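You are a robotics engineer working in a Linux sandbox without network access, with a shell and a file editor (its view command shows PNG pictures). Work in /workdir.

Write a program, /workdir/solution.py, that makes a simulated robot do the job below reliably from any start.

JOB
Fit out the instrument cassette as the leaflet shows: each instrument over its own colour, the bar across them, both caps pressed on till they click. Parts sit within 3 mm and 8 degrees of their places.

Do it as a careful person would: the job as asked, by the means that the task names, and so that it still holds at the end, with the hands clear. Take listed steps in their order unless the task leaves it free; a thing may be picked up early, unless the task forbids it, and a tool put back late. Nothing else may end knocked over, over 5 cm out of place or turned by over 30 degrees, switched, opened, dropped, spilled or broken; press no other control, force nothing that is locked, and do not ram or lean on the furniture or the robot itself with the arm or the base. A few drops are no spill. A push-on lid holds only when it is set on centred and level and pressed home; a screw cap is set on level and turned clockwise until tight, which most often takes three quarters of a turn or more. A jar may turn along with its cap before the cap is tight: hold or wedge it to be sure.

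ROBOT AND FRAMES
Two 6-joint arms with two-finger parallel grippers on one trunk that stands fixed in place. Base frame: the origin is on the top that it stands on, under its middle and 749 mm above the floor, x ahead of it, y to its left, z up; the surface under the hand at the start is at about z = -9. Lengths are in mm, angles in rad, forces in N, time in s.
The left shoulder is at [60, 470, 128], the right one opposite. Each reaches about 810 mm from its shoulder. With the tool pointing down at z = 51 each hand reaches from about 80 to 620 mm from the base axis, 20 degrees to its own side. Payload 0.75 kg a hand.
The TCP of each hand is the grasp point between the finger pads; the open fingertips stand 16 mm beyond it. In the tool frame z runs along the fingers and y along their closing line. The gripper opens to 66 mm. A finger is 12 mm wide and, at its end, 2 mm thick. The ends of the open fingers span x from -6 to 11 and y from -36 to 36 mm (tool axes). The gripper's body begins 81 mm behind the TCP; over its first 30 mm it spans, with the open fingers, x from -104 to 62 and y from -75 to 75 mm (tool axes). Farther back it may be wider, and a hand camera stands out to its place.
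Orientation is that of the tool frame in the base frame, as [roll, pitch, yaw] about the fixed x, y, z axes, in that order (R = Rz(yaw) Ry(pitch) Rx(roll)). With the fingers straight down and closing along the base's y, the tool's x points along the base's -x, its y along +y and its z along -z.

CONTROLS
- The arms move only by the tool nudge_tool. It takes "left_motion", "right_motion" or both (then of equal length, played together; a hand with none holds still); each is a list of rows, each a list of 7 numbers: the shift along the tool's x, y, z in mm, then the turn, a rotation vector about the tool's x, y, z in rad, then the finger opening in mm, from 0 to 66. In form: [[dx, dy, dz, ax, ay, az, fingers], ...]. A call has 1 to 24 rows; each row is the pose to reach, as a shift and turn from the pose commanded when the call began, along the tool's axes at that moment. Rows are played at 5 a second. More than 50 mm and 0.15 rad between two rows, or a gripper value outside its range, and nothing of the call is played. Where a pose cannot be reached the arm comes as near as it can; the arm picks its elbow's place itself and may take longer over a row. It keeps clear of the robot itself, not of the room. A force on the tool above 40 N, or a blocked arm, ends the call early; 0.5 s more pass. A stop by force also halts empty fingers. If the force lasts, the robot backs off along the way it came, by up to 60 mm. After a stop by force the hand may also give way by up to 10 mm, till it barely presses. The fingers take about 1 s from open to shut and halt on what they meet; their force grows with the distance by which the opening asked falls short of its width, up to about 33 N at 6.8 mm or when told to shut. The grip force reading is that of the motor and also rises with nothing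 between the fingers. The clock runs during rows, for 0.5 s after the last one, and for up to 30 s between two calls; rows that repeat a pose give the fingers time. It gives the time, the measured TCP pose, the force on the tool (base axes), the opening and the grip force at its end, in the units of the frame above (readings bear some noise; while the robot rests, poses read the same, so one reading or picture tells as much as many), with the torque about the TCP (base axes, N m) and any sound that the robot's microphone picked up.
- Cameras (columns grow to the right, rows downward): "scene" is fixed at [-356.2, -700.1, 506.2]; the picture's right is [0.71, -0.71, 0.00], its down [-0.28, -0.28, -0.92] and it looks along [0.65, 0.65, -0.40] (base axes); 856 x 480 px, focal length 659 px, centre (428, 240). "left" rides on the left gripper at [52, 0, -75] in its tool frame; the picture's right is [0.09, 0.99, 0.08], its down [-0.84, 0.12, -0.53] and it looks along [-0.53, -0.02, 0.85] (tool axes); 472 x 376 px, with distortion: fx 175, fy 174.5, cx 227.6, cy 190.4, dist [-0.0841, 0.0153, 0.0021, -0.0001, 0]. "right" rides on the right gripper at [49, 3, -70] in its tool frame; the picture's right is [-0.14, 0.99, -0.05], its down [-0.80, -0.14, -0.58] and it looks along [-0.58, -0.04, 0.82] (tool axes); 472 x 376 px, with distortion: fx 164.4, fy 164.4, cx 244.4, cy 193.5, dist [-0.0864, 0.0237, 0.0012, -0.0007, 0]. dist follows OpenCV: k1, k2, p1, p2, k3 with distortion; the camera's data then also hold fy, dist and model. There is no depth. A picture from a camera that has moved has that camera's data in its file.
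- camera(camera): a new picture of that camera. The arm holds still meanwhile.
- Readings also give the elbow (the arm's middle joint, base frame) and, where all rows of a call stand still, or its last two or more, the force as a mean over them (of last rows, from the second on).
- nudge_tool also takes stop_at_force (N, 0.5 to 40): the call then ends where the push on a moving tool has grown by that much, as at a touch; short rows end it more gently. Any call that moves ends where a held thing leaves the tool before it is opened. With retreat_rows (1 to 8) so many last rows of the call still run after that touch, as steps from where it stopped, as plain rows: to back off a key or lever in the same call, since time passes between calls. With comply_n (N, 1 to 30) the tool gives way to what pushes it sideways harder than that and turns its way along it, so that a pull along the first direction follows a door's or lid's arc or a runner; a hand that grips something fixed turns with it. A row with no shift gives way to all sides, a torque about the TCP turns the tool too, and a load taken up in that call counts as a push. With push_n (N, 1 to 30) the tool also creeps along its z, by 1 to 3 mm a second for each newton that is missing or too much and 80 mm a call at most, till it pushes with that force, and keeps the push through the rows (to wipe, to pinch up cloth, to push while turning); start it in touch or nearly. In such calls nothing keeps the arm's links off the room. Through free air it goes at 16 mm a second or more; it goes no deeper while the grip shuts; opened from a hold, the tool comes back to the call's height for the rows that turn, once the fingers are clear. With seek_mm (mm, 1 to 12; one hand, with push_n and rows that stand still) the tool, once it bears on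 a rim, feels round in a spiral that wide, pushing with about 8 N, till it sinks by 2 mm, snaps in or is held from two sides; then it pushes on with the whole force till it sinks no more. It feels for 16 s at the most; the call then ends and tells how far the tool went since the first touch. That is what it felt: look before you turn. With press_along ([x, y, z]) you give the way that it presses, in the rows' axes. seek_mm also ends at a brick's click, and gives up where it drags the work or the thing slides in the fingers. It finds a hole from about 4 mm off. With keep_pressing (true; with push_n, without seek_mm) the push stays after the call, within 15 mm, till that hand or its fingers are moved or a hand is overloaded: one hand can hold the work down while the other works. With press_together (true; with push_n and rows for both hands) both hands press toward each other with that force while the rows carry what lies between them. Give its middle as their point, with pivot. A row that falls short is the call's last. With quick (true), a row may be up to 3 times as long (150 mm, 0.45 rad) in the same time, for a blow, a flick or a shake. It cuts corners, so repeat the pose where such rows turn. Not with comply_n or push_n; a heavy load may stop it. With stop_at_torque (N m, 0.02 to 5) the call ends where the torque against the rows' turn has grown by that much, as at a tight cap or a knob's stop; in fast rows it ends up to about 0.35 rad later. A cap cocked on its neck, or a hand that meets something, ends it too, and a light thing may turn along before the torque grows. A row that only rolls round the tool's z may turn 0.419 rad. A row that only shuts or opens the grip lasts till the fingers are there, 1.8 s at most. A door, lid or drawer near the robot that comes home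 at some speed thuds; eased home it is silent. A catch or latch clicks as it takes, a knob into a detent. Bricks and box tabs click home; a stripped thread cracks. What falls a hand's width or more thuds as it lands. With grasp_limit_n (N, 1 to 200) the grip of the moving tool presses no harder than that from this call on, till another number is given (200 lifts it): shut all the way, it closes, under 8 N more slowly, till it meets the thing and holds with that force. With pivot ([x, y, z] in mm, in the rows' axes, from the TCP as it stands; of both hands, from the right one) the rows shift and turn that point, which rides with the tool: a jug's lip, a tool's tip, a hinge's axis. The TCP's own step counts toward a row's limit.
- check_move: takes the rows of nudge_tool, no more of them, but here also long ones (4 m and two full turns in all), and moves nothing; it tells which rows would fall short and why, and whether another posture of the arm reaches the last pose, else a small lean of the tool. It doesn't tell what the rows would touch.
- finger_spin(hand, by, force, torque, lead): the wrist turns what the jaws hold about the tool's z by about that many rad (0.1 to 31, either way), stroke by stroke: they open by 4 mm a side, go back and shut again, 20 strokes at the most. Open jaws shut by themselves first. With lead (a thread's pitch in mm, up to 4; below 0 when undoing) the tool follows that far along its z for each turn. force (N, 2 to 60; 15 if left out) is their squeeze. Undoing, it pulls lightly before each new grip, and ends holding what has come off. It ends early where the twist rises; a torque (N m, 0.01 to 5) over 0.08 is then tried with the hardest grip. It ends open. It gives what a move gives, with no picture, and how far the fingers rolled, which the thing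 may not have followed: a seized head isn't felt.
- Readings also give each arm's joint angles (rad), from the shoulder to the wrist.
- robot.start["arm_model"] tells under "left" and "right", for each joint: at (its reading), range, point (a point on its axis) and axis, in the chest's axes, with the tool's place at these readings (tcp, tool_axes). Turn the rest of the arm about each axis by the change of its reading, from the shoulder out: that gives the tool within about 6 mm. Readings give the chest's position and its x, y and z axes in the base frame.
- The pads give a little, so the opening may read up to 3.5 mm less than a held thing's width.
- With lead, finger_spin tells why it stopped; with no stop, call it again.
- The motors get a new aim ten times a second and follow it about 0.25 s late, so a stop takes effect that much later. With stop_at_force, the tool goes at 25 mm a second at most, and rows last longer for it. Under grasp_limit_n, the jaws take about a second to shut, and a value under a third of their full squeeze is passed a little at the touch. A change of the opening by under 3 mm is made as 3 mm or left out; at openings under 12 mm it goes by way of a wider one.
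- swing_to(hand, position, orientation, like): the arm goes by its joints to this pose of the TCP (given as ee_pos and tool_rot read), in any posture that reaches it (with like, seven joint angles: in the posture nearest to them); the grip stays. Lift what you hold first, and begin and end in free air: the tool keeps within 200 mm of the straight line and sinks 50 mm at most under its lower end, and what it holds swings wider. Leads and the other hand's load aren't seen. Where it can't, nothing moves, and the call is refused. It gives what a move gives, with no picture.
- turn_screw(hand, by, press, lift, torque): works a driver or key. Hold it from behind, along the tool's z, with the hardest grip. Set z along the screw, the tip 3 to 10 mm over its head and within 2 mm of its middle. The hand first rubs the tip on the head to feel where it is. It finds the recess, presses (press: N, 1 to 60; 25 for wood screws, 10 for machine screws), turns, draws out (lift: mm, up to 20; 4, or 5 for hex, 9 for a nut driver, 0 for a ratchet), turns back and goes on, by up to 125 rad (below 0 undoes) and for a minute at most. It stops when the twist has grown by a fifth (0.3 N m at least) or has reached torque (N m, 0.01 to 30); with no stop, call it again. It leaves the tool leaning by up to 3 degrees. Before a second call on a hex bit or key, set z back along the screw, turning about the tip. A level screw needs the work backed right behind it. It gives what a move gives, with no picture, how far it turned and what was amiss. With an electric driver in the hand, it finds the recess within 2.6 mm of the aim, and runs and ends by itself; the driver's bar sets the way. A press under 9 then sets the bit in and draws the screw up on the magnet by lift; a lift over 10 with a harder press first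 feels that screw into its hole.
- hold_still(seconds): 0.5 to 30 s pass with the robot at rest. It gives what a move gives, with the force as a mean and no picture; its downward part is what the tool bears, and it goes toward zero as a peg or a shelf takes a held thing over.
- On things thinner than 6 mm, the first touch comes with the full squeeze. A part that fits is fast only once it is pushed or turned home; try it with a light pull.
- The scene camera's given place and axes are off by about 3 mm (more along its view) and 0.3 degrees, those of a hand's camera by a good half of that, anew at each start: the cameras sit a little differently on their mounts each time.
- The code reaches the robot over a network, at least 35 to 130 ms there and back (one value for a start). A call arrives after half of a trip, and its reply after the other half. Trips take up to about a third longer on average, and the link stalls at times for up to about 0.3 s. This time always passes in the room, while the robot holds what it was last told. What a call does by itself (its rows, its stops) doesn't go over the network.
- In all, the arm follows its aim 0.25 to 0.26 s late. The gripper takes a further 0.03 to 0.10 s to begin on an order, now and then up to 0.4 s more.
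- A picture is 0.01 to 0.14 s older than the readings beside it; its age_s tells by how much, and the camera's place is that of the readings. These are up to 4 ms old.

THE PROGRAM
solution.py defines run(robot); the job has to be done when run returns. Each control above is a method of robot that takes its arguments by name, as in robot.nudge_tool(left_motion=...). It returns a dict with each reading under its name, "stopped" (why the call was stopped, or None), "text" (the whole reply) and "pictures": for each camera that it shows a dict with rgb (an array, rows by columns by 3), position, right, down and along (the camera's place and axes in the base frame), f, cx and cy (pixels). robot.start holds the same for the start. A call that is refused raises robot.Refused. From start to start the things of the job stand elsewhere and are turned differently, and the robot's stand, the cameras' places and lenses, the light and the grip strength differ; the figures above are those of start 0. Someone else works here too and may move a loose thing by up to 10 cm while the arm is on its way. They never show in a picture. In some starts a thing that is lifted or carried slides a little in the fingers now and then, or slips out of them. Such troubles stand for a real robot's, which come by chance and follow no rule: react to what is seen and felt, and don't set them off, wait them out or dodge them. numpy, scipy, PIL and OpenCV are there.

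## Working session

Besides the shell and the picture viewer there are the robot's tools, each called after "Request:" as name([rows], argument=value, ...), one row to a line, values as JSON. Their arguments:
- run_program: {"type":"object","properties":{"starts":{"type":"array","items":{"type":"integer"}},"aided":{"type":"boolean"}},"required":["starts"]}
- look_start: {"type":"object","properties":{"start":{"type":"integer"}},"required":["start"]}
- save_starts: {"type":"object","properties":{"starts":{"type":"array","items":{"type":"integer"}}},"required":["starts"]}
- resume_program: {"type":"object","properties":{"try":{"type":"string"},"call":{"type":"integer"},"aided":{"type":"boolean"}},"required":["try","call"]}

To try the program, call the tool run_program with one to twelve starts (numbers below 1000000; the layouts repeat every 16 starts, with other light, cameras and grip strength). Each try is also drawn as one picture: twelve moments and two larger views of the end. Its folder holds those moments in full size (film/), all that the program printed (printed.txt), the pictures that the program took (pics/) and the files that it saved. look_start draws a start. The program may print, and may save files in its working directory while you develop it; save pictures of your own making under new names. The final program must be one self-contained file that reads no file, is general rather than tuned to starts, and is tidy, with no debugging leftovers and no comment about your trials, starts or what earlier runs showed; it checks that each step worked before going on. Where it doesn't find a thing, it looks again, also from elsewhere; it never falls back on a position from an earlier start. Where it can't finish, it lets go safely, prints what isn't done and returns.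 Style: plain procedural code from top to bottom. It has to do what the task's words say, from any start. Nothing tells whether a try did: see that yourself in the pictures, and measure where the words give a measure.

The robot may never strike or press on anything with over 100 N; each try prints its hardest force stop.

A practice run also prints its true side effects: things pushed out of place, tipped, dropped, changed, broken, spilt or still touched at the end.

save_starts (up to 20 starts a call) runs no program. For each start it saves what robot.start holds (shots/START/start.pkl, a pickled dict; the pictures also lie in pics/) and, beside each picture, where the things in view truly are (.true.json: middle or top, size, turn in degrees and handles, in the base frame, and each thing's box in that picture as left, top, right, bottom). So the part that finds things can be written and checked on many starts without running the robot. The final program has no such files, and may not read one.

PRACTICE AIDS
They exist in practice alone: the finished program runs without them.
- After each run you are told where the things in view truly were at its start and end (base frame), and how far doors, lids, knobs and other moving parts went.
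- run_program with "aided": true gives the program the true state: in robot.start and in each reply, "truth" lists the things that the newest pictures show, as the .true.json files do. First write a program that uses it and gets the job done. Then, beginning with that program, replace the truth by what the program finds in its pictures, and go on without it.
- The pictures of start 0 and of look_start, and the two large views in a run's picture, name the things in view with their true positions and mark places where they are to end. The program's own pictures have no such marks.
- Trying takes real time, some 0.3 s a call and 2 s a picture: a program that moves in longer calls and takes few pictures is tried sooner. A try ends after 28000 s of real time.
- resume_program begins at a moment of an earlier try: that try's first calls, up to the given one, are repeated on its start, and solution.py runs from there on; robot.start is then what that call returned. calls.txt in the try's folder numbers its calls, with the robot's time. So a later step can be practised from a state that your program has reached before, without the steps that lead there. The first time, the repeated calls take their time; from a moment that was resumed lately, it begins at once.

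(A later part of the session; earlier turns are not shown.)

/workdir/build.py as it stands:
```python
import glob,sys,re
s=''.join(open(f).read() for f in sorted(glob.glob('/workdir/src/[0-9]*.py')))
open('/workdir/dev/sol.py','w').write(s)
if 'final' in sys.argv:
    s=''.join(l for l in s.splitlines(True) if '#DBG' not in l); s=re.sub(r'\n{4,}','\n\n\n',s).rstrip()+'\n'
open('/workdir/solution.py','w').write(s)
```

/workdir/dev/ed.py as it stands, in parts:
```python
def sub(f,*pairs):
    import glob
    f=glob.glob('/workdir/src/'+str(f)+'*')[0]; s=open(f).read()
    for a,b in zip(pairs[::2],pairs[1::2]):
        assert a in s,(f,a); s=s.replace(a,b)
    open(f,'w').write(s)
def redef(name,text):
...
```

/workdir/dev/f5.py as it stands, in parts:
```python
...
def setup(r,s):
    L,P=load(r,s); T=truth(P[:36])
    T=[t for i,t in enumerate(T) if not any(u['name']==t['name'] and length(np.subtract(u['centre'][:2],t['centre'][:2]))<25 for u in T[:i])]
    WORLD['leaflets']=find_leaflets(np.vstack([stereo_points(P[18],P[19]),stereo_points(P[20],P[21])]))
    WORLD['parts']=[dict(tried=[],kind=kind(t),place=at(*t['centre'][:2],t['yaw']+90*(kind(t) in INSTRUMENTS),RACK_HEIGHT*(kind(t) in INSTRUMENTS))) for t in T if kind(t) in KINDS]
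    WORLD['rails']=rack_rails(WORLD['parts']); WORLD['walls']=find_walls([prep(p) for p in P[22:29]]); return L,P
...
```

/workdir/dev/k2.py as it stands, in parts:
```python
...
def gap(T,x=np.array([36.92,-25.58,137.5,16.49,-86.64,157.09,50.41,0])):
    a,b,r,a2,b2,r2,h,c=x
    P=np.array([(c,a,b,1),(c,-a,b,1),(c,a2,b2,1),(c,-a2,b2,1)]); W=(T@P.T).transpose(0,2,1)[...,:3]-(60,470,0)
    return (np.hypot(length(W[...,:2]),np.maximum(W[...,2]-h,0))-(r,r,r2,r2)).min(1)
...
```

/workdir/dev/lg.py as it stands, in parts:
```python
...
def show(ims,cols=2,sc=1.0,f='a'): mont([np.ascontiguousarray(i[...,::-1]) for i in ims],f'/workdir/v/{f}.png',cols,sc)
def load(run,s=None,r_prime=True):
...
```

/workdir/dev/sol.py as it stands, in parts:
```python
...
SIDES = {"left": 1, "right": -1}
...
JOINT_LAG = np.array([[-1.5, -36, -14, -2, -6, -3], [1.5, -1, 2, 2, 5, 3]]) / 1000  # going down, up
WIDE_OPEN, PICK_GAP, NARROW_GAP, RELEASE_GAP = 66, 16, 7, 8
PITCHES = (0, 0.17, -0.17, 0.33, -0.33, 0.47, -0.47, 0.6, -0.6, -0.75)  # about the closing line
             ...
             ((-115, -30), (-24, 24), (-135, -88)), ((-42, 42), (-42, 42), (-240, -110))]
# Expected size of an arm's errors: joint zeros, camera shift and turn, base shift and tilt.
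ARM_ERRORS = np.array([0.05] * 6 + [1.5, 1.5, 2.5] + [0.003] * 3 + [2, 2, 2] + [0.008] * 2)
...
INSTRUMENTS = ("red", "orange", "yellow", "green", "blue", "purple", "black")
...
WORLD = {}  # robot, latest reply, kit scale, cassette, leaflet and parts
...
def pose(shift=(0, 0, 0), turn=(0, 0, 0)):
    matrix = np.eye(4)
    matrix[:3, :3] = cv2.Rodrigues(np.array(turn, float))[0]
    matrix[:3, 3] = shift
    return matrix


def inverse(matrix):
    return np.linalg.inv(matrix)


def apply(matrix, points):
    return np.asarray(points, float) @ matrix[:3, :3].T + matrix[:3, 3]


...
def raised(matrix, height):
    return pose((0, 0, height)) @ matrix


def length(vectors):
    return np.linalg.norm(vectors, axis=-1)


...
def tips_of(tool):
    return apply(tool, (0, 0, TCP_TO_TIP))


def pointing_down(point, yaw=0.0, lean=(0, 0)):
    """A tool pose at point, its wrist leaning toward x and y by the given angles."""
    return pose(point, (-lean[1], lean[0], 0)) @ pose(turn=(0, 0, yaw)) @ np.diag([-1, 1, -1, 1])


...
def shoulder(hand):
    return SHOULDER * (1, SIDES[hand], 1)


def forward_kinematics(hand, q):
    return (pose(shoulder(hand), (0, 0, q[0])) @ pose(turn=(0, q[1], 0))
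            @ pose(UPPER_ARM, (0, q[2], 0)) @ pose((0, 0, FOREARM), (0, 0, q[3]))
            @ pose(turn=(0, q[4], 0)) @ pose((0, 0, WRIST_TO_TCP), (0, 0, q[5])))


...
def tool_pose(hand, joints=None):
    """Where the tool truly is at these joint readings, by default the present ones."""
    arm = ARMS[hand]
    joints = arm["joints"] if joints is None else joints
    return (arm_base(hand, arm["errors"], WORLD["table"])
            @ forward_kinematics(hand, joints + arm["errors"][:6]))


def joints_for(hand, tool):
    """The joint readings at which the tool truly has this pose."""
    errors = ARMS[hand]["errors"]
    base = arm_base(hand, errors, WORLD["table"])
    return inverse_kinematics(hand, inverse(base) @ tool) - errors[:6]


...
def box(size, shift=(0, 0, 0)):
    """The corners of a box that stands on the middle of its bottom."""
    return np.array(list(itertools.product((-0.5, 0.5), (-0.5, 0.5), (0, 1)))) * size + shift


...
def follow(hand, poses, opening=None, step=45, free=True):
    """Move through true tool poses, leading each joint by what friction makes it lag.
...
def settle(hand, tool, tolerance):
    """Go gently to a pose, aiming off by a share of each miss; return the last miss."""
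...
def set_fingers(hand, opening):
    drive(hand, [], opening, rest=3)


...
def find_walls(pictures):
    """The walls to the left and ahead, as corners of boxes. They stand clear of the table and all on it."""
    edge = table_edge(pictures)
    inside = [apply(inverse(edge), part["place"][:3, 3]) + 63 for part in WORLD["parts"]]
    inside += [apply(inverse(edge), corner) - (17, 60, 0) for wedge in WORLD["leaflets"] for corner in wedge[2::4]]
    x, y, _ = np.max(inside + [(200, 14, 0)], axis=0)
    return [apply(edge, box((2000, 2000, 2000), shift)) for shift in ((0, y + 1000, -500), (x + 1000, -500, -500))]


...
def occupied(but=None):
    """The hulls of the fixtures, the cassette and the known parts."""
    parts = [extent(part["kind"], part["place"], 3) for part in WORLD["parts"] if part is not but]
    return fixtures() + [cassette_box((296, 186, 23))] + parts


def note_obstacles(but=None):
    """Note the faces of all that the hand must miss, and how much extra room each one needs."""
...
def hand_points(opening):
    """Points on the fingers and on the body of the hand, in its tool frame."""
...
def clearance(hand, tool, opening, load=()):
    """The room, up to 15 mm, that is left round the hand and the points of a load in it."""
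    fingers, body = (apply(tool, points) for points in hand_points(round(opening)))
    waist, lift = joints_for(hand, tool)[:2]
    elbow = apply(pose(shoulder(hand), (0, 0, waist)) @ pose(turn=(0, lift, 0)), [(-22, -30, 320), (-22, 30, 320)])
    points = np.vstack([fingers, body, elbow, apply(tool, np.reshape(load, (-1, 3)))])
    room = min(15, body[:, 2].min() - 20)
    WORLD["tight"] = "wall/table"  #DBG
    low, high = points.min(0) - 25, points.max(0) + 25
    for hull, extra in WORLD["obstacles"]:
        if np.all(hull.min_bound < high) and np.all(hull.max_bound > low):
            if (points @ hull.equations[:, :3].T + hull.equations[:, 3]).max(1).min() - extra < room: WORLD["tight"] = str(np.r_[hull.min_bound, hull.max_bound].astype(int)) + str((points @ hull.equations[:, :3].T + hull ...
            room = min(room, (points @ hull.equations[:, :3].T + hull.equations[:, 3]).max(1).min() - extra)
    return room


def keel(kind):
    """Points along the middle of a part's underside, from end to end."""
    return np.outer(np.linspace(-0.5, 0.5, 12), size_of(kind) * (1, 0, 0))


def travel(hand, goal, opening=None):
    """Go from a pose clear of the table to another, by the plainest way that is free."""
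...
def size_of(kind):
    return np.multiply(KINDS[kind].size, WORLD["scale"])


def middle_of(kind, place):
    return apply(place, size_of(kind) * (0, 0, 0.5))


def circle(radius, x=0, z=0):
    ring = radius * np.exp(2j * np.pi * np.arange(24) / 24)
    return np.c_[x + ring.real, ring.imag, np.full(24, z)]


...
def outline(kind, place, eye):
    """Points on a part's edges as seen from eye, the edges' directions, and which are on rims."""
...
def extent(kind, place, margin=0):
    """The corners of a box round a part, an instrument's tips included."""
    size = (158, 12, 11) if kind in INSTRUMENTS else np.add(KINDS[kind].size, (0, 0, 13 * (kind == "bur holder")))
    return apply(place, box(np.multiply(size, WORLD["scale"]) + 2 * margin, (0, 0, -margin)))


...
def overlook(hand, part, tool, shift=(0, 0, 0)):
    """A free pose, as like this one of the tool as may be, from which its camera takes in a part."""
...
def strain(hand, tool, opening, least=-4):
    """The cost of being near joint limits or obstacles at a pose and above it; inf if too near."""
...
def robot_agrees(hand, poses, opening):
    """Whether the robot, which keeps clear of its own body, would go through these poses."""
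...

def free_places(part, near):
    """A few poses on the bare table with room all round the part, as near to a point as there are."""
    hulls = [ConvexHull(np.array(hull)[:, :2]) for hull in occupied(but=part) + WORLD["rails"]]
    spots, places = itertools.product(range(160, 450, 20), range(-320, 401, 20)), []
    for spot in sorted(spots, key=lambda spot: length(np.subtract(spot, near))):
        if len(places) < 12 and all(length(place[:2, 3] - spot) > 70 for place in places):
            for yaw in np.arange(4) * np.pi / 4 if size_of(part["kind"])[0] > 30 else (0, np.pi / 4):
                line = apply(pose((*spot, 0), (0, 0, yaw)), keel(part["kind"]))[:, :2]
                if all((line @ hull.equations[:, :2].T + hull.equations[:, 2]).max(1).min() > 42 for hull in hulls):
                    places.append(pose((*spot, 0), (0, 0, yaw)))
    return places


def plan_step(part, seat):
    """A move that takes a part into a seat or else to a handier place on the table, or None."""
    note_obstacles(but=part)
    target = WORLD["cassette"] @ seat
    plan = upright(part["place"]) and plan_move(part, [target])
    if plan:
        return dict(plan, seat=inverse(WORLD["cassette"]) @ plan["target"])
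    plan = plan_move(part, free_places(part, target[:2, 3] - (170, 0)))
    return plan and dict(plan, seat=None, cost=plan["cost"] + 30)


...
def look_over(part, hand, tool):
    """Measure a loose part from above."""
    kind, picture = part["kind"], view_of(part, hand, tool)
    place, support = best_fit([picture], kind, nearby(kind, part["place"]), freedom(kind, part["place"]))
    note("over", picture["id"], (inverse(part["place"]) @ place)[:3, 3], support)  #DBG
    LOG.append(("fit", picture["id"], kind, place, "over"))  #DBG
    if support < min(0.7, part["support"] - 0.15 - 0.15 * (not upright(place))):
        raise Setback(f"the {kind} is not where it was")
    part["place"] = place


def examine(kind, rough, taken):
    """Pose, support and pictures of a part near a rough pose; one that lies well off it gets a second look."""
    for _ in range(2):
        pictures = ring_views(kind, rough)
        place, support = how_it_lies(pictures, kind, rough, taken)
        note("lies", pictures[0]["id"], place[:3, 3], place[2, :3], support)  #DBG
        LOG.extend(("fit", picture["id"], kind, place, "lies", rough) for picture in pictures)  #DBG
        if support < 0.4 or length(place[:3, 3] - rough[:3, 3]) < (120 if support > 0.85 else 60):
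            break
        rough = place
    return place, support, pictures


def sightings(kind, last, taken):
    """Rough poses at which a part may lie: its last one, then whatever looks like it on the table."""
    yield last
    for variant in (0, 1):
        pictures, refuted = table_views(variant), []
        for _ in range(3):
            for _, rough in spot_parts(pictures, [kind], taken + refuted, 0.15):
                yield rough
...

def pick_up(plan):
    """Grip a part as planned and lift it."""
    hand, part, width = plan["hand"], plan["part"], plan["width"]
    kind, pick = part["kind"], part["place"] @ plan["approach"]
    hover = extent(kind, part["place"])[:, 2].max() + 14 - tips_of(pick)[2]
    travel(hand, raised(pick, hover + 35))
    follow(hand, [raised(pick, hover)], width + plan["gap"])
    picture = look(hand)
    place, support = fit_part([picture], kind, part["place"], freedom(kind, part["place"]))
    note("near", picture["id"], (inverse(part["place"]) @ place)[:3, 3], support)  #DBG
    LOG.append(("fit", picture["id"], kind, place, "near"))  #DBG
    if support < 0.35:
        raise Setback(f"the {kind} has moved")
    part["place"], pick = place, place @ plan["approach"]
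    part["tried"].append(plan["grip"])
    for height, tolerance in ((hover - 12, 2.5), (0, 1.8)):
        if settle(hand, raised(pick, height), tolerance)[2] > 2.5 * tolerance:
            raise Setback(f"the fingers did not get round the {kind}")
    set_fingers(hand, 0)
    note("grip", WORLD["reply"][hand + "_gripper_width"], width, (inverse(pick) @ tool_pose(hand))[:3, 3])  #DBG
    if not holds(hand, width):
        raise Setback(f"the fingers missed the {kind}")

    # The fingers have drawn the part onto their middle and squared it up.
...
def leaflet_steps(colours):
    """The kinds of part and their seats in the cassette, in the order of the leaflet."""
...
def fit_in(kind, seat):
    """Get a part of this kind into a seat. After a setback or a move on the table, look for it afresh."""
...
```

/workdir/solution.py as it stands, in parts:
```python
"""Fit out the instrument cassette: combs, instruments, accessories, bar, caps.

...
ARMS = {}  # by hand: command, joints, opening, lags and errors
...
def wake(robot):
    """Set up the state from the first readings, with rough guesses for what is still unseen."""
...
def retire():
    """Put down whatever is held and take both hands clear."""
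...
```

```bash
cd /workdir && cp -r src dev/src_026 && cat dev/ed.py && python3 - <<'EOF'
import sys
sys.path.insert(0,'/workdir/dev'); from ed import *
sub('00','''# Expected size of an arm's errors''','''# Points of the tool, and how far the robot keeps each of them from the axis of the arm's base.
KEEP_OUT = np.array([(0, 37, -26, 137), (0, -37, -26, 137), (0, 16, -87, 157), (0, -16, -87, 157)])
# Expected size of an arm's errors''')
sub('50','''    waist, lift = joints_for(hand, tool)[:2]
    elbow = apply(pose(shoulder(hand), (0, 0, waist)) @ pose(turn=(0, lift, 0)), [(-22, -30, 320), (-22, 30, 320)])
    points = np.vstack([fingers, body, elbow, apply(tool, np.reshape(load, (-1, 3)))])
    room = min(15, body[:, 2].min() - 20)
''','''    q = joints_for(hand, tool)
    elbow = apply(pose(shoulder(hand), (0, 0, q[0])) @ pose(turn=(0, q[1], 0)), [(-22, -30, 320), (-22, 30, 320)])
    points = np.vstack([fingers, body, elbow, apply(tool, np.reshape(load, (-1, 3)))])
    guarded = apply(forward_kinematics(hand, q), KEEP_OUT[:, :3]) - (*shoulder(hand)[:2], 50)
    guarded[:, 2] = np.maximum(guarded[:, 2], 0)
    room = min(15, body[:, 2].min() - 20, *(length(guarded) - KEEP_OUT[:, 3] - 5))
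''')
redef('free_places','''def floor_plan(but):
    """The sides of the outlines of all that stands on the table but one part."""
    return [ConvexHull(np.array(hull)[:, :2]).equations for hull in occupied(but) + WORLD["rails"]]


def room_at(outlines, points):
    """How far each of these points is from the nearest outline."""
    return np.min([(points[:, :2] @ sides[:, :2].T + sides[:, 2]).max(1) for sides in outlines], axis=0)


def free_places(part, near):
    """A few poses on the bare table with room all round the part, as near to a point as there are."""
    outlines, places = floor_plan(but=part), []
    spots = itertools.product(range(160, 450, 20), range(-320, 401, 20))
    for spot in sorted(spots, key=lambda spot: length(np.subtract(spot, near))):
        if len(places) < 12 and all(length(place[:2, 3] - spot) > 70 for place in places):
            for yaw in np.arange(4) * np.pi / 4 if size_of(part["kind"])[0] > 30 else (0, np.pi / 4):
                place = pose((*spot, 0), (0, 0, yaw))
                if room_at(outlines, apply(place, keel(part["kind"]))).min() > 42:
                    places.append(place)
    return places


def plan_slide(part):
    """A way to slide a part to a roomier spot with the shut fingers on its top, or None."""
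    kind, place, outlines = part["kind"], part["place"], floor_plan(but=part)
    top = np.r_[middle_of(kind, place)[:2], apply(place, box(size_of(kind)))[:, 2].max()]
    way = max(circle(70), key=lambda way: room_at(outlines, np.linspace(top, top + way, 6)).sum())
    options = []
    for hand, yaw, pitch, lean in itertools.product(SIDES, np.arange(0, 6.2, 0.13), PITCHES, (0, 0.6, -0.6, 0.7, -0.7)):
        tool = pointing_down(top, yaw) @ pose(turn=(lean, 0, 0)) @ pose(turn=(0, pitch, 0))
        fingers = apply(tool, hand_points(0)[0])
        tool = pose(top - fingers[fingers[:, 2] < fingers[:, 2].min() + 0.3].mean(0)) @ tool
        cost = strain(hand, tool, SLIDE_GAP) + lean ** 2 + pitch ** 2
        if cost < np.inf and strain(hand, pose(way) @ tool, 0) < np.inf:
            options.append((cost + strain(hand, pose(way) @ tool, 0), hand, tool))
    for cost, hand, tool in sorted(options, key=lambda option: option[0]):
        if robot_agrees(hand, [raised(tool, 60), raised(tool, -5), pose(way) @ tool], 0):
            grip = inverse(place) @ tool
            return {"part": part, "hand": hand, "cost": cost, "approach": grip, "grip": grip, "way": way}
    return None
''')
sub('65','''    return plan and dict(plan, seat=None, cost=plan["cost"] + 30)
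''','''    if plan:
        return dict(plan, cost=plan["cost"] + 30)
    plan = plan_slide(part)
    return plan and dict(plan, cost=plan["cost"] + 60)
''')
sub('00','WIDE_OPEN, PICK_GAP, NARROW_GAP, RELEASE_GAP = 66, 16, 7, 8','WIDE_OPEN, PICK_GAP, NARROW_GAP, RELEASE_GAP, SLIDE_GAP = 66, 16, 7, 8, 30')
sub('70','''def pick_up(plan):
    """Grip a part as planned and lift it."""
    hand, part, width = plan["hand"], plan["part"], plan["width"]
    kind, pick = part["kind"], part["place"] @ plan["approach"]
    hover = extent(kind, part["place"])[:, 2].max() + 14 - tips_of(pick)[2]
    travel(hand, raised(pick, hover + 35))
    follow(hand, [raised(pick, hover)], width + plan["gap"])
''','''def hover_over(plan, opening):
    """Bring the fingers just above a part and measure it anew; return how far they have yet to sink."""
    hand, part = plan["hand"], plan["part"]
    kind, pick = part["kind"], part["place"] @ plan["approach"]
    hover = extent(kind, part["place"])[:, 2].max() + 14 - tips_of(pick)[2]
    travel(hand, raised(pick, hover + 35))
    follow(hand, [raised(pick, hover)], opening)
''','''    part["place"], pick = place, place @ plan["approach"]
    part["tried"].append(plan["grip"])
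    for height''','''    part["place"] = place
    part["tried"].append(plan["grip"])
    return hover


def slide(plan):
    """Slide a part along the table as planned, pressing lightly on its top with the shut fingers."""
    hover_over(plan, SLIDE_GAP)
    hand, part = plan["hand"], plan["part"]
    path = [pose(way) @ part["place"] @ plan["approach"] for way in np.linspace((0, 0, 0), plan["way"], 6)]
    set_fingers(hand, 0)
    settle(hand, raised(path[0], 6), 1.8)
    follow(hand, [raised(tool, -4) for tool in path], step=6, free=False)
    part["place"] = pose(plan["way"]) @ part["place"]
    follow(hand, [raised(path[-1], 60)], step=20)


def pick_up(plan):
    """Grip a part as planned and lift it."""
    hand, part, width = plan["hand"], plan["part"], plan["width"]
    hover = hover_over(plan, width + plan["gap"])
    kind, place, pick = part["kind"], part["place"], part["place"] @ plan["approach"]
    for height''')
sub('90','''            pick_up(plan)
            if plan["seat"] is not None:
''','''            if "way" in plan:
                slide(plan)
                continue
            pick_up(plan)
            if "seat" in plan:
''')
sub('50','part["place"][:3, 3]) + 63 for','part["place"][:3, 3]) + 58 for')
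EOF
python3 build.py; cd dev; cat > k3.py <<'EOF'
from k2 import *
L,P=setup(26,17)
p=[p for p in WORLD['parts'] if p['kind']=='cap' and p['place'][0,3]<200][0]
WORLD['parts']=[p]; seat=leaflet_steps(INSTRUMENTS)[-1][1]
for i in range(3):
    t0=time.time(); b=plan_step(p,seat); t=p['place']@b['approach']
    print(time.time()-t0,b['cost'],b.get('way'),'seat' in b,-t[:3,2],t[:3,1],clearance('left',t,30),WORLD['tight'],gap(forward_kinematics('left',joints_for('left',t))[None]),joints_for('left',t))
    o=overlook('left',p,t); print(o[:3,3],clearance('left',o,66))
    if 'way' not in b: break
    p['place']=pose(b['way'])@p['place']
EOF
python3 k3.py; tail -8 ../runs/026_start17/calls.txt; grep -n "swing" ../runs/026_start17/calls.txt | tail -4
```

```text
def sub(f,*pairs):
    import glob
    f=glob.glob('/workdir/src/'+str(f)+'*')[0]; s=open(f).read()
    for a,b in zip(pairs[::2],pairs[1::2]):
        assert a in s,(f,a); s=s.replace(a,b)
    open(f,'w').write(s)
def redef(name,text):
    import glob,re
    for f in glob.glob('/workdir/src/[0-9]*.py'):
        s=open(f).read(); m=re.search(r'^def %s\(.*?(?=^\S|\Z)'%name,s[:],re.S|re.M)
        if m:
            m=re.compile(r'^def %s\(.*?\n(?=\S|\Z)'%name,re.S|re.M).search(s)
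            open(f,'w').write(s[:m.start()]+(text.strip('\n')+'\n\n\n' if text else '')+s[m.end():]); return
    assert 0,name
701 683.6 s check_move
702 683.9 s check_move
703 684.3 s check_move
704 684.7 s check_move
705 688.1 s nudge_tool
706 688.9 s swing_to
707 689.9 s nudge_tool
708 690.7 s swing_to
342:342 446.5 s swing_to
565:565 622.4 s swing_to
706:706 688.9 s swing_to
708:708 690.7 s swing_toTraceback (most recent call last):
  File "/workdir/dev/k3.py", line 6, in <module>
    t0=time.time(); b=plan_step(p,seat); t=p['place']@b['approach']
                                                      ~^^^^^^^^^^^^
TypeError: 'NoneType' object is not subscriptable
```

```bash
cd /workdir/dev; cat > k4.py <<'EOF'
from k2 import *
L,P=setup(26,17)
p=[p for p in WORLD['parts'] if p['kind']=='cap' and p['place'][0,3]<200][0]
WORLD['parts']=[p]; note_obstacles(p); print(WORLD['walls'][0][[0,4]])
kind,place,outlines='cap',p['place'],floor_plan(p)
top = np.r_[middle_of(kind, place)[:2], apply(place, box(size_of(kind)))[:, 2].max()]
way = max(circle(70), key=lambda way: room_at(outlines, np.linspace(top, top + way, 6)).sum()); print(top,way)
O=[]
for yaw, pitch, lean in itertools.product(np.arange(0, 6.2, 0.13), PITCHES, (0, 0.6, -0.6, 0.7, -0.7)):
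    tool = pointing_down(top, yaw) @ pose(turn=(lean, 0, 0)) @ pose(turn=(0, pitch, 0))
    fingers = apply(tool, hand_points(0)[0])
    tool = pose(top - fingers[fingers[:, 2] < fingers[:, 2].min() + 0.3].mean(0)) @ tool
    O.append((clearance('left',tool,30),WORLD['tight'],clearance('left',pose(way)@tool,0),WORLD['tight'],yaw,pitch,lean,joints_for('left',tool),strain('left',tool,30)))
for o in sorted(O,key=lambda o:-o[0])[:8]: print(*[np.round(x,2) if not isinstance(x,str) else x for x in o])
EOF
python3 k4.py
```

```text
[[-758.09  555.19 -500.  ]
 [1232.7   746.9  -500.  ]]
[142.   579.    15.98] [67.61 18.12  0.  ]
-1.04 wall/table -5.8 [-949  555 -500 1232 2737 1500]177/156/261 3.9 -0.47 0.7 [0.37 0.14 2.48 0.31 1.33 2.32] 6.43
-1.71 [-949  555 -500 1232 2737 1500]193/156/261 -13.26 [-949  555 -500 1232 2737 1500]193/156/261 4.03 -0.47 0.7 [0.44 0.16 2.45 0.26 1.35 2.3 ] 7.87
-2.02 [-949  555 -500 1232 2737 1500]177/156/261 -13.57 [-949  555 -500 1232 2737 1500]177/156/261 3.9 -0.47 0.6 [0.43 0.08 2.5  0.28 1.29 2.43] 8.55
-3.48 wall/table -4.04 [310 272  13 329 560  23]185/156/261 3.77 -0.47 0.7 [0.3  0.12 2.52 0.35 1.3  2.35] 11.81
-4.09 [ -6 403   0 126 536 190]200/156/261 -8.99 [-949  555 -500 1232 2737 1500]177/156/261 3.77 -0.47 0.6 [0.36 0.06 2.53 0.32 1.27 2.46] inf
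-4.35 wall/table -7.14 [-949  555 -500 1232 2737 1500]177/156/261 4.03 -0.33 0.6 [0.42 0.01 2.54 0.29 1.24 2.33] inf
-4.39 wall/table -11.01 [-949  555 -500 1232 2737 1500]177/156/261 3.64 -0.6 0.6 [0.35 0.13 2.49 0.33 1.32 2.53] inf
-4.6 wall/table -11.34 [-949  555 -500 1232 2737 1500]193/156/261 4.16 -0.33 0.7 [0.43 0.1  2.48 0.27 1.3  2.2 ] inf
```

```bash
cd /workdir && python3 - <<'EOF'
import sys
sys.path.insert(0,'/workdir/dev'); from ed import *
redef('plan_slide','''def plan_slide(part):
    """A way to slide a part to a roomier spot with the shut fingers on its top, or None."""
    kind, place, outlines, options = part["kind"], part["place"], floor_plan(but=part), []
    top = np.r_[middle_of(kind, place)[:2], apply(place, box(size_of(kind)))[:, 2].max()]
    ways = sorted(circle(65), key=lambda way: -room_at(outlines, np.linspace(top, top + way, 6)).sum())[:3]
    for hand, yaw, pitch, lean in itertools.product(SIDES, np.arange(0, 6.2, 0.13), PITCHES, (0, 0.6, -0.6, 0.7, -0.7)):
        tool = pointing_down(top, yaw) @ pose(turn=(lean, 0, 0)) @ pose(turn=(0, pitch, 0))
        fingers = apply(tool, hand_points(0)[0])
        tool = pose(top - fingers[fingers[:, 2] < fingers[:, 2].min() + 0.3].mean(0)) @ tool
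        cost = strain(hand, tool, SLIDE_GAP, least=-5) + lean ** 2 + pitch ** 2
        options += [(cost + strain(hand, pose(way) @ tool, 0), hand, tool, way) for way in ways if cost < np.inf]
    for cost, hand, tool, way in sorted(options, key=lambda option: option[0]):
        if cost < np.inf and robot_agrees(hand, [raised(tool, 60), raised(tool, -4), pose(way) @ tool], 0):
            grip = inverse(place) @ tool
            return {"part": part, "hand": hand, "cost": cost, "approach": grip, "grip": grip, "way": way}
    return None
''')
EOF
python3 build.py; cd dev; python3 k3.py
cat > harness.py <<'EOF'
# harness.py run start call 'code' : append a resume harness to solution.py
from lg import *
import base64
L,P=load(int(sys.argv[1]),sys.argv[2])
cal=[e for e in L if e[0]=='cal'][0]; W=pickle.loads([e for e in L if e[0]=='world'][0][1])
W.update({k:cal[2][k] for k in ('table','scale','cassette')})
A={h:dict(errors=a['errors'],lag=a['lag'],tints=ARMS[h]['tints'][:2000:4]) for h,a in cal[3].items()}
def plain(x):
    if isinstance(x,np.ndarray): return 'np.array(%r)'%x.tolist()
    if isinstance(x,dict): return '{'+','.join('%r:%s'%(k,plain(v)) for k,v in x.items())+'}'
    if isinstance(x,(list,tuple)): return '['+','.join(plain(v) for v in x)+']'
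    return repr(x.item() if isinstance(x,np.generic) else x)
open('/workdir/solution.py','a').write('''
def job(robot):
    wake(robot); WORLD.update(%s)
    for h,a in %s.items(): ARMS[h].update(a)
    steps = leaflet_steps(INSTRUMENTS)
    try:
        %s
    except (Setback, RuntimeError, robot.Refused) as e: print("FAILED", e)
    retire()
'''%(plain(W),plain(A),sys.argv[3]))
EOF
python3 harness.py 26 17 'WORLD["parts"]=[p for p in WORLD["parts"] if p["kind"]=="cap" and p["place"][0,3]<200]+[dict(kind=k,seat=s,place=WORLD["cassette"]@s) for k,s in steps[:-1]]; fit_in(*steps[-1])'
```

```text
8.650925397872925 69.69609734014814 [65.  0.  0.] False [ 0.67 -0.05  0.74] [ 0.57 -0.6  -0.56] -2.0216349158665707 [-949  555 -500 1232 2737 1500]177/156/261 [6.53] [0.43 0.08 2.5  0.28 1.29 2.43]
[199.73 561.84  84.24] 15
0.232330322265625 1.2698807462353683 None True [ 0.4  -0.22  0.89] [0.48 0.87 0.  ] 6.89746169176421 [228 271  13 247 559  23]84/156/261 [17.78] [0.29 0.   2.49 0.32 1.06 0.53]
[256.72 551.44  86.79] 15
```

Request:
resume_program(try="026_start17", call=708, aided=true)

```text
start 17: the program ran to its end; ended at 691 s after 0 calls; force stops 0; side effects: none; picture: runs/027_start17/film.png
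truly, at the start (base frame, mm): instrument comb middle [97.0, 139.0, 1.0], turned 24.0 degrees; instrument comb middle [210.0, -183.0, 1.0], turned 34.0 degrees; red mirror middle [276.0, 499.0, 10.0], turned -89.0 degrees; orange probe middle [276.0, 540.0, 10.0], turned -89.0 degrees; yellow explorer middle [283.0, 292.0, 10.0], turned 91.0 degrees; green scaler middle [281.0, 332.0, 10.0], turned -89.0 degrees; blue plugger middle [279.0, 416.0, 10.0], turned -89.0 degrees; purple burnisher middle [281.0, 375.0, 10.0], turned -89.0 degrees; black excavator middle [278.0, 458.0, 10.0], turned -89.0 degrees; dappen pot middle [146.0, -39.0, 7.0], turned 90.0 degrees; bur holder middle [69.0, -224.0, 11.0], turned -45.0 degrees; pellet dispenser middle [304.0, -250.0, 7.0], turned -59.0 degrees; hold-down bar middle [210.0, -107.0, -4.0], turned 12.0 degrees; bar cap middle [385.0, 607.0, -2.0], turned 96.0 degrees; bar cap middle [142.0, 579.0, -2.0], turned 1.0 degrees; instrument cassette middle [310.0, 95.0, 14.0], turned -84.0 degrees
truly, at the end (base frame, mm): instrument comb middle [340.0, 129.0, 5.0], turned -84.0 degrees; instrument comb middle [273.0, 122.0, 5.0], turned -84.0 degrees; red mirror middle [299.0, 205.0, 10.0], turned -84.0 degrees; orange probe middle [301.0, 178.0, 10.0], turned -84.0 degrees; yellow explorer middle [304.0, 152.0, 10.0], turned -84.0 degrees; green scaler middle [307.0, 126.0, 10.0], turned -84.0 degrees; blue plugger middle [308.0, 99.0, 10.0], turned -85.0 degrees; purple burnisher middle [312.0, 73.0, 10.0], turned -84.0 degrees; black excavator middle [315.0, 46.0, 10.0], turned -84.0 degrees; dappen pot middle [378.0, -13.0, 11.0], turned -7.0 degrees; bur holder middle [321.0, -18.0, 15.0], turned 96.0 degrees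; pellet dispenser middle [264.0, -24.0, 11.0], turned 96.0 degrees; hold-down bar middle [306.0, 127.0, 23.0], turned 96.0 degrees; bar cap middle [295.0, 233.0, 37.0], turned 129.0 degrees; bar cap middle [142.0, 579.0, -2.0], turned 1.0 degrees; model molar middle [340.0, -442.0, 19.0], turned -84.0 degrees
assette':np.array([[0.09144066460624836, 0.9958105265844339, 0.0, 310.7187502301329], [-0.9958105265844338, 0.09144066460624833, 0.0, 93.37899790509759], [0.0, 0.0, 1.0, 4.0], [0.0, 0.0, 0.0, 1.0]])})
    ~~~~^^^^^^^
  File "solution.py", line 1711, in wake
    arm["mount"] = inverse(forward_kinematics(hand, arm["joints"])) @ stated_pose(robot.start["pictures"][hand])
                                                                                  ~~~~~~~~~~~~~~~~~~~~~~~^^^^^^
KeyError: 'left'
```

```bash
cd /workdir && python3 build.py && cd dev && sed -i 's/    wake(robot); WORLD.update(%s)/    robot.start["pictures"] = {h: robot.camera(camera=h)["pictures"][h] for h in SIDES}\n    wake(robot); WORLD.update(%s)/' harness.py && cat > t_cap.sh <<'EOF'
cd /workdir && python3 build.py && cd dev && python3 harness.py 26 17 'WORLD["parts"]=[p for p in WORLD["parts"] if p["kind"]=="cap" and p["place"][0,3]<200]+[dict(kind=k,seat=s,place=WORLD["cassette"]@s) for k,s in steps[:-1]]; fit_in(*steps[-1])'
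EOF
sh t_cap.sh
```

```text
(no output)
```

Request:
resume_program(try="026_start17", call=708, aided=true)

```text
start 17: the program ran to its end; ended at 963 s after 159 calls; force stops 0; side effects: none; picture: runs/028_start17/film.png
truly, at the start (base frame, mm): instrument comb middle [97.0, 139.0, 1.0], turned 24.0 degrees; instrument comb middle [210.0, -183.0, 1.0], turned 34.0 degrees; red mirror middle [276.0, 499.0, 10.0], turned -89.0 degrees; orange probe middle [276.0, 540.0, 10.0], turned -89.0 degrees; yellow explorer middle [283.0, 292.0, 10.0], turned 91.0 degrees; green scaler middle [281.0, 332.0, 10.0], turned -89.0 degrees; blue plugger middle [279.0, 416.0, 10.0], turned -89.0 degrees; purple burnisher middle [281.0, 375.0, 10.0], turned -89.0 degrees; black excavator middle [278.0, 458.0, 10.0], turned -89.0 degrees; dappen pot middle [146.0, -39.0, 7.0], turned 90.0 degrees; bur holder middle [69.0, -224.0, 11.0], turned -45.0 degrees; pellet dispenser middle [304.0, -250.0, 7.0], turned -59.0 degrees; hold-down bar middle [210.0, -107.0, -4.0], turned 12.0 degrees; bar cap middle [385.0, 607.0, -2.0], turned 96.0 degrees; bar cap middle [142.0, 579.0, -2.0], turned 1.0 degrees; instrument cassette middle [310.0, 95.0, 14.0], turned -84.0 degrees
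truly, at the end (base frame, mm): instrument comb middle [340.0, 129.0, 5.0], turned -84.0 degrees; instrument comb middle [273.0, 122.0, 5.0], turned -84.0 degrees; red mirror middle [299.0, 205.0, 10.0], turned -84.0 degrees; orange probe middle [301.0, 178.0, 10.0], turned -84.0 degrees; yellow explorer middle [304.0, 152.0, 10.0], turned -84.0 degrees; green scaler middle [307.0, 126.0, 10.0], turned -84.0 degrees; blue plugger middle [308.0, 99.0, 10.0], turned -85.0 degrees; purple burnisher middle [312.0, 73.0, 10.0], turned -84.0 degrees; black excavator middle [315.0, 46.0, 10.0], turned -84.0 degrees; dappen pot middle [378.0, -13.0, 11.0], turned -7.0 degrees; bur holder middle [321.0, -18.0, 15.0], turned 96.0 degrees; pellet dispenser middle [264.0, -24.0, 11.0], turned 96.0 degrees; hold-down bar middle [306.0, 127.0, 23.0], turned 96.0 degrees; bar cap middle [295.0, 233.0, 37.0], turned 129.0 degrees; bar cap middle [135.0, 582.0, -2.0], turned -4.0 degrees; model molar middle [340.0, -442.0, 19.0], turned -84.0 degrees
771 Trying again: the left arm stopped: out of reach
812 Trying again: the left arm stopped: out of reach
896 Trying again: the left arm has no free way
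916 Trying again: the left arm has no free way
FAILED the next part is out of reach
```

```bash
cd /workdir/runs; cat $(ls -d * | tail -1)/notes.txt | cut -c1-170 | head -80
```

```text
691 ==== cap
691 refused left hand would fall short: row 6 (row 6: the arm would meet the robot's body; short by 61.0 mm and 0.017 rad; another p
691 refused left hand would fall short: row 5, 6 (row 5: the arm would meet the robot's body; short by 5.0 mm and 0.052 rad; another
705 over 0 [-0.79 -1.05 -0.01] 0.84
705 refused left hand would fall short: row 2, 3, 4, 5, 6 (row 2: the arm would meet the robot's body; short by 3.0 mm and 0.14 rad;
705 refused left hand would fall short: row 2, 3, 4, 5, 6 (row 2: the arm would meet the robot's body; short by 3.0 mm and 0.14 rad;
705 refused left hand would fall short: row 2, 3, 4, 5, 6 (row 2: the arm would meet the robot's body; short by 3.0 mm and 0.14 rad;
705 refused left hand would fall short: row 2, 3, 4, 5, 6 (row 2: the arm would meet the robot's body; short by 3.0 mm and 0.14 rad;
705 plan left 61.98 [-7.18  4.67 30.85] [ 0.68 -0.05 -0.74] [-0.46 -0.8  -0.37]
705 travel [3.59]
718 near 1 [-0.3  -0.12 -0.03] 0.64
721 settle 1 [ 0.25  0.05 -0.23]
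730 ==== cap
735 cassette 2 (array([1, 0]), array([-39., -13.]), 109) [np.int64(83)] [-3.2  -0.89  0.25] [-0.69 -1.39 -2.25]
749 travel [ 2.54 11.06]
756 lies 3 [141.96 581.85  -0.25] [ 0. -0.  1.] 0.81
756 travel [-12.05   0.93]
768 travel [-5.41]
768 tight 1 2 [ 0.06 -5.41] [ -6 403   0 126 536 190]165/156/261 [203.69 534.54 102.07] [200.92 527.77 103.75]
770 travel [-11.68]
770 tight 1 2 [ -6.24 -11.68] [ -6 403   0 126 536 190]165/156/261 [200.17 528.86 102.32] [196.94 523.74 103.75]
771 SETBACK the left arm stopped: out of reach
771 ==== cap
772 travel [-6.29]
772 tight 0 18 [-6.29 15.  ] [ -6 403   0 126 536 190]165/156/261 [200.18 528.58 102.28] [269.54 146.49 124.25]
776 cassette 9 (array([0, 0]), array([-40., -11.]), 110) [np.int64(81)] [-0.46  0.23 -0.21] [ 0.87 -0.13 -0.  ]
790 travel [ 2.76 11.06]
797 lies 10 [142.   581.87  -0.23] [ 0. -0.  1.] 0.85
797 travel [-12.65   0.97]
810 travel [-5.37]
810 tight 1 2 [ 0.37 -5.37] [ -6 403   0 126 536 190]165/156/261 [204.25 532.64 104.14] [200.96 527.79 103.76]
811 travel [-11.63]
811 tight 1 2 [ -4.71 -11.63] [ -6 403   0 126 536 190]165/156/261 [201.71 529.26 104.12] [196.98 523.75 103.76]
812 SETBACK the left arm stopped: out of reach
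812 ==== cap
813 travel [-7.38]
813 tight 0 18 [-7.38 15.  ] [ -6 403   0 126 536 190]165/156/261 [200.23 526.58 103.82] [269.73 146.96 124.04]
818 cassette 16 (array([0, 0]), array([-38.,  -8.]), 111) [np.int64(79)] [ 0.19 -0.04 -0.25] [-1.89 -0.92 -0.05]
832 travel [ 2.53 11.06]
839 lies 17 [141.97 581.91  -0.25] [ 0. -0.  1.] 0.85
852 over 21 [-0.7  -0.79 -0.01] 0.82
852 plan left 67.49 [-8.42 -0.01 30.93] [ 0.51  0.36 -0.78] [ 0.24 -0.93 -0.27]
852 travel [2.17]
864 near 22 [ 0.71  0.26 -0.03] 0.81
868 settle 2 [ 0.91 -0.06 -0.29]
876 ==== cap
876 travel [7.79]
881 cassette 23 (array([0, 0]), array([-39.,  -9.]), 114) [np.int64(86)] [ 0.1  -0.09  0.21] [-0.24  1.92  0.2 ]
890 lies 24 [141.48 581.82  -0.03] [0. 0. 1.] 0.83
890 travel [-12.26]
890 tight 4 5 [ 15.   -12.26] [-949  555 -500 1232 2738 1500]156/156/261 [270.33 532.06 104.25] [221.27 576.15 103.97]
894 travel [-7.22]
894 tight 0 2 [-7.22 -0.81] [-949  555 -500 1232 2738 1500]156/156/261 [225.38 570.08 104.45] [219.15 562.67 103.97]
896 travel [-54.13 -53.35 -72.35 -54.12 -49.   -67.18 -54.12 -49.21 -49.21]
896 tight 50 52 [ -0.2  -17.86] [-949  555 -500 1232 2738 1500]197/156/261 [217.71 561.74 102.46] [138.9  584.88 103.97]
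896 SETBACK the left arm has no free way
896 ==== cap
896 travel [-0.2]
896 tight 0 18 [-0.2 15. ] [-949  555 -500 1232 2738 1500]156/156/261 [217.71 561.74 102.46] [269.63 146.65 124.01]
902 cassette 30 (array([0, 0]), array([-40., -10.]), 103) [np.int64(74)] [-0.1   0.04  0.02] [ 0.35 -2.67 -0.71]
910 lies 31 [141.7  581.65  -0.02] [0. 0. 1.] 0.83
910 travel [-12.06]
910 tight 3 4 [ 15.   -12.06] [-949  555 -500 1232 2738 1500]156/156/261 [269.9  532.73 103.88] [221.5  575.97 103.98]
915 travel [-7.14]
915 tight 0 2 [-7.14 -0.61] [-949  555 -500 1232 2738 1500]156/156/261 [225.9  570.12 104.75] [219.38 562.49 103.98]
916 travel [-54.74 -52.68 -71.75 -54.73 -48.61 -66.91 -54.73 -49.01 -49.01]
916 tight 50 52 [ -1.23 -17.75] [-949  555 -500 1232 2738 1500]197/156/261 [220.12 563.23 103.24] [139.13 584.71 103.98]
916 SETBACK the left arm has no free way
916 ==== cap
916 travel [-1.23]
916 tight 0 18 [-1.23 15.  ] [-949  555 -500 1232 2738 1500]157/156/261 [220.12 563.23 103.24] [269.67 146.75 124.02]
922 cassette 37 (array([0, 0]), array([-38.,  -9.]), 114) [np.int64(84)] [ 0.   -0.12  0.13] [0.35 1.75 0.79]
931 lies 38 [142.19 581.48  -0.01] [ 0. -0.  1.] 0.83
935 travel [6.42]
936 travel [6.83]
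939 lies 42 [141.18 581.9   -0.01] [ 0. -0.  1.] 0.83
939 refused left hand would fall short: row 3, 4, 5, 6, 7 (row 3: the arm would meet the robot's body; short by 6.0 mm and 0.367 rad
939 refused left hand would fall short: row 3, 4, 5, 6, 7 (row 3: the arm would meet the robot's body; short by 6.0 mm and 0.367 rad
939 refused left hand would fall short: row 3, 4, 5, 6, 7 (row 3: the arm would meet the robot's body; short by 5.0 mm and 0.297 rad
939 refused left hand would fall short: row 3, 4, 5, 6, 7 (row 3: the arm would meet the robot's body; short by 5.0 mm and 0.297 rad
```

```bash
cd /workdir/dev; cat g6.py; cat > k5.py <<'EOF'
from lg import *
load(26,17); L=pickle.load(open(glob.glob('/workdir/runs/%03d_*'%int(sys.argv[1]))[0]+'/log.pkl','rb'))
for e in L:
    if e[0]=='move' and float(sys.argv[2])<e[4]['time_s']<float(sys.argv[3]):
        h=e[1]; t=tool_pose(h,e[3]); f=apply(t,hand_points(round(e[4][h+'_gripper_width']))[0])
        print(e[4]['time_s'],tips_of(t),f[f[:,2].argmin()],tips_of(tool_pose(h,e[2])),e[4][h+'_force'],e[4][h+'_gripper_width'],e[4]['text'][:150] if 'reach' in e[4]['text'] else '')
P=[e[1] for e in L if e[0]=='pic']
if sys.argv[4:]: show([P[int(i)]['rgb'] for i in sys.argv[4:]],2,1.3)
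EOF
python3 k5.py 28 716 732 0 1 3 22; python3 k5.py 28 862 878;  python3 k5.py 28 770 772; python3 k5.py 28 940 970 | tail -14; tail -8 ../runs/028*/notes.txt | cut -c1-150
```

```text
# moves: g6.py run start t0 t1
from lg import *
L,P=load(int(sys.argv[1]),sys.argv[2]); a,b=map(float,sys.argv[3:5])
for e in L:
    if e[0]=='note' and a<=e[1]<=b and e[2][:4] not in ('cass','chan'): print('    ',' '.join(e[2].split())[:110])
    if e[0]=='move' and a<=e[4]['time_s']<=b:
        h=e[1]; t=tool_pose(h,e[3]); c=tool_pose(h,e[2]); print(e[4]['time_s'],h[0],tips_of(t).round(1),'d',(tips_of(c)-tips_of(t)).round(),e[4][h+'_gripper_width'],e[4][h+'_force'],(e[4]['stopped'] or '')[:150],e[4].get('heard') or '')
717.0 [148.47 575.1   64.61] [168.81 556.43  43.07] [146.44 576.64  66.53] [11.8, 2.4, -2.9] 65.6 
718.4 [146.12 575.93  29.92] [157.68 569.34  18.46] [144.53 576.23  29.48] [2.4, -0.3, 6.8] 29.6 
720.0 [146.17 576.    29.95] [150.34 579.42  26.92] [144.53 576.23  29.48] [1.5, 2.1, 5.9] 0.0 
721.2 [146.08 575.81  24.8 ] [150.23 579.23  21.73] [145.32 576.37  24.68] [1.0, 1.0, 5.8] 0.0 
726.6 [204.14 543.39  15.04] [208.31 546.79  11.98] [208.12 543.35  16.33] [-11.5, -0.4, 2.4] 0.0 
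727.6 [204.11 543.35  15.05] [208.29 546.74  12.  ] [208.12 543.35  16.33] [-10.5, -0.7, 1.8] 0.0 
729.6 [203.16 543.42  78.7 ] [207.34 546.81  75.64] [208.47 543.53  84.79] [-1.9, -0.2, -9.5] 0.0 
862.5 [141.52 577.87  65.02] [166.58 565.28  44.05] [140.28 578.42  66.43] [11.3, 4.0, -1.4] 65.9 
863.9 [140.62 577.35  31.19] [154.02 573.85  20.4 ] [138.62 577.7   29.23] [2.9, 0.9, 6.6] 29.9 
865.6 [139.86 577.07  30.29] [143.55 581.39  27.85] [138.62 577.7   29.23] [0.7, 0.1, 5.5] 0.0 
866.8 [140.55 577.54  24.58] [144.24 581.87  22.16] [137.69 578.15  23.52] [4.7, 1.8, 7.0] 0.0 
867.9 [139.54 577.93  23.85] [143.24 582.26  21.43] [136.81 578.28  23.22] [3.8, -0.2, 5.4] 0.0 
873.3 [205.62 578.84  13.84] [209.32 583.17  11.43] [209.37 579.08  15.5 ] [-11.0, -3.1, 2.2] 0.0 
874.3 [205.82 578.9   13.74] [209.52 583.22  11.32] [209.37 579.08  15.5 ] [-10.6, -2.8, 1.6] 0.0 
876.3 [203.32 578.57  77.03] [207.02 582.9   74.63] [209.26 580.21  84.7 ] [-2.1, 0.1, -9.0] 0.0 
770.9 [200.18 528.64  86.26] [220.6  556.74  86.24] [200.18 528.64  86.26] [10.3, 4.2, 1.8] 65.9 time_s: 770.9
left_ee_pos: [198.7, 522.7, 94.0]
left_tool_rot: [3.096, -0.037, -0.708]
left_force: [10.3, 4.2, 1.8]
left_moment: [0.13, -0.15, 0.0]
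le
958.0 [313.34 384.34 146.56] [316.69 349.49 146.52] [318.32 382.97 150.76] [-10.9, 2.5, -5.1] 65.9 
960.0 [320.51 371.14 194.87] [324.72 336.67 194.8 ] [321.12 368.45 206.01] [0.3, 1.0, -8.2] 65.9 
962.6 [ 319.8  -370.18  193.64] [ 323.75 -335.67  193.58] [ 320.92 -371.11  193.44] [-2.3, -0.3, 1.9] 65.9 
939 refused left hand would fall short: row 2, 3, 4, 5, 6, 7 (row 2: the arm would meet the robot's body; short by 18.0 mm and 0.977
939 refused left hand would fall short: row 2, 3, 4, 5, 6, 7 (row 2: the arm would meet the robot's body; short by 18.0 mm and 0.977
939 refused left hand would fall short: row 2, 3, 4, 5, 6, 7 (row 2: the arm would meet the robot's body; short by 18.0 mm and 0.977
939 refused left hand would fall short: row 3, 4, 5, 6, 7 (row 3: the arm would meet the robot's body; short by 6.0 mm and 0.332 rad
939 refused left hand would fall short: row 3, 4, 5, 6, 7 (row 3: the arm would meet the robot's body; short by 6.0 mm and 0.332 rad
939 refused left hand would fall short: row 3, 4, 5, 6, 7 (row 3: the arm would meet the robot's body; short by 7.0 mm and 0.401 rad
939 travel [5.3  9.78]
963 cpu 63.1
```

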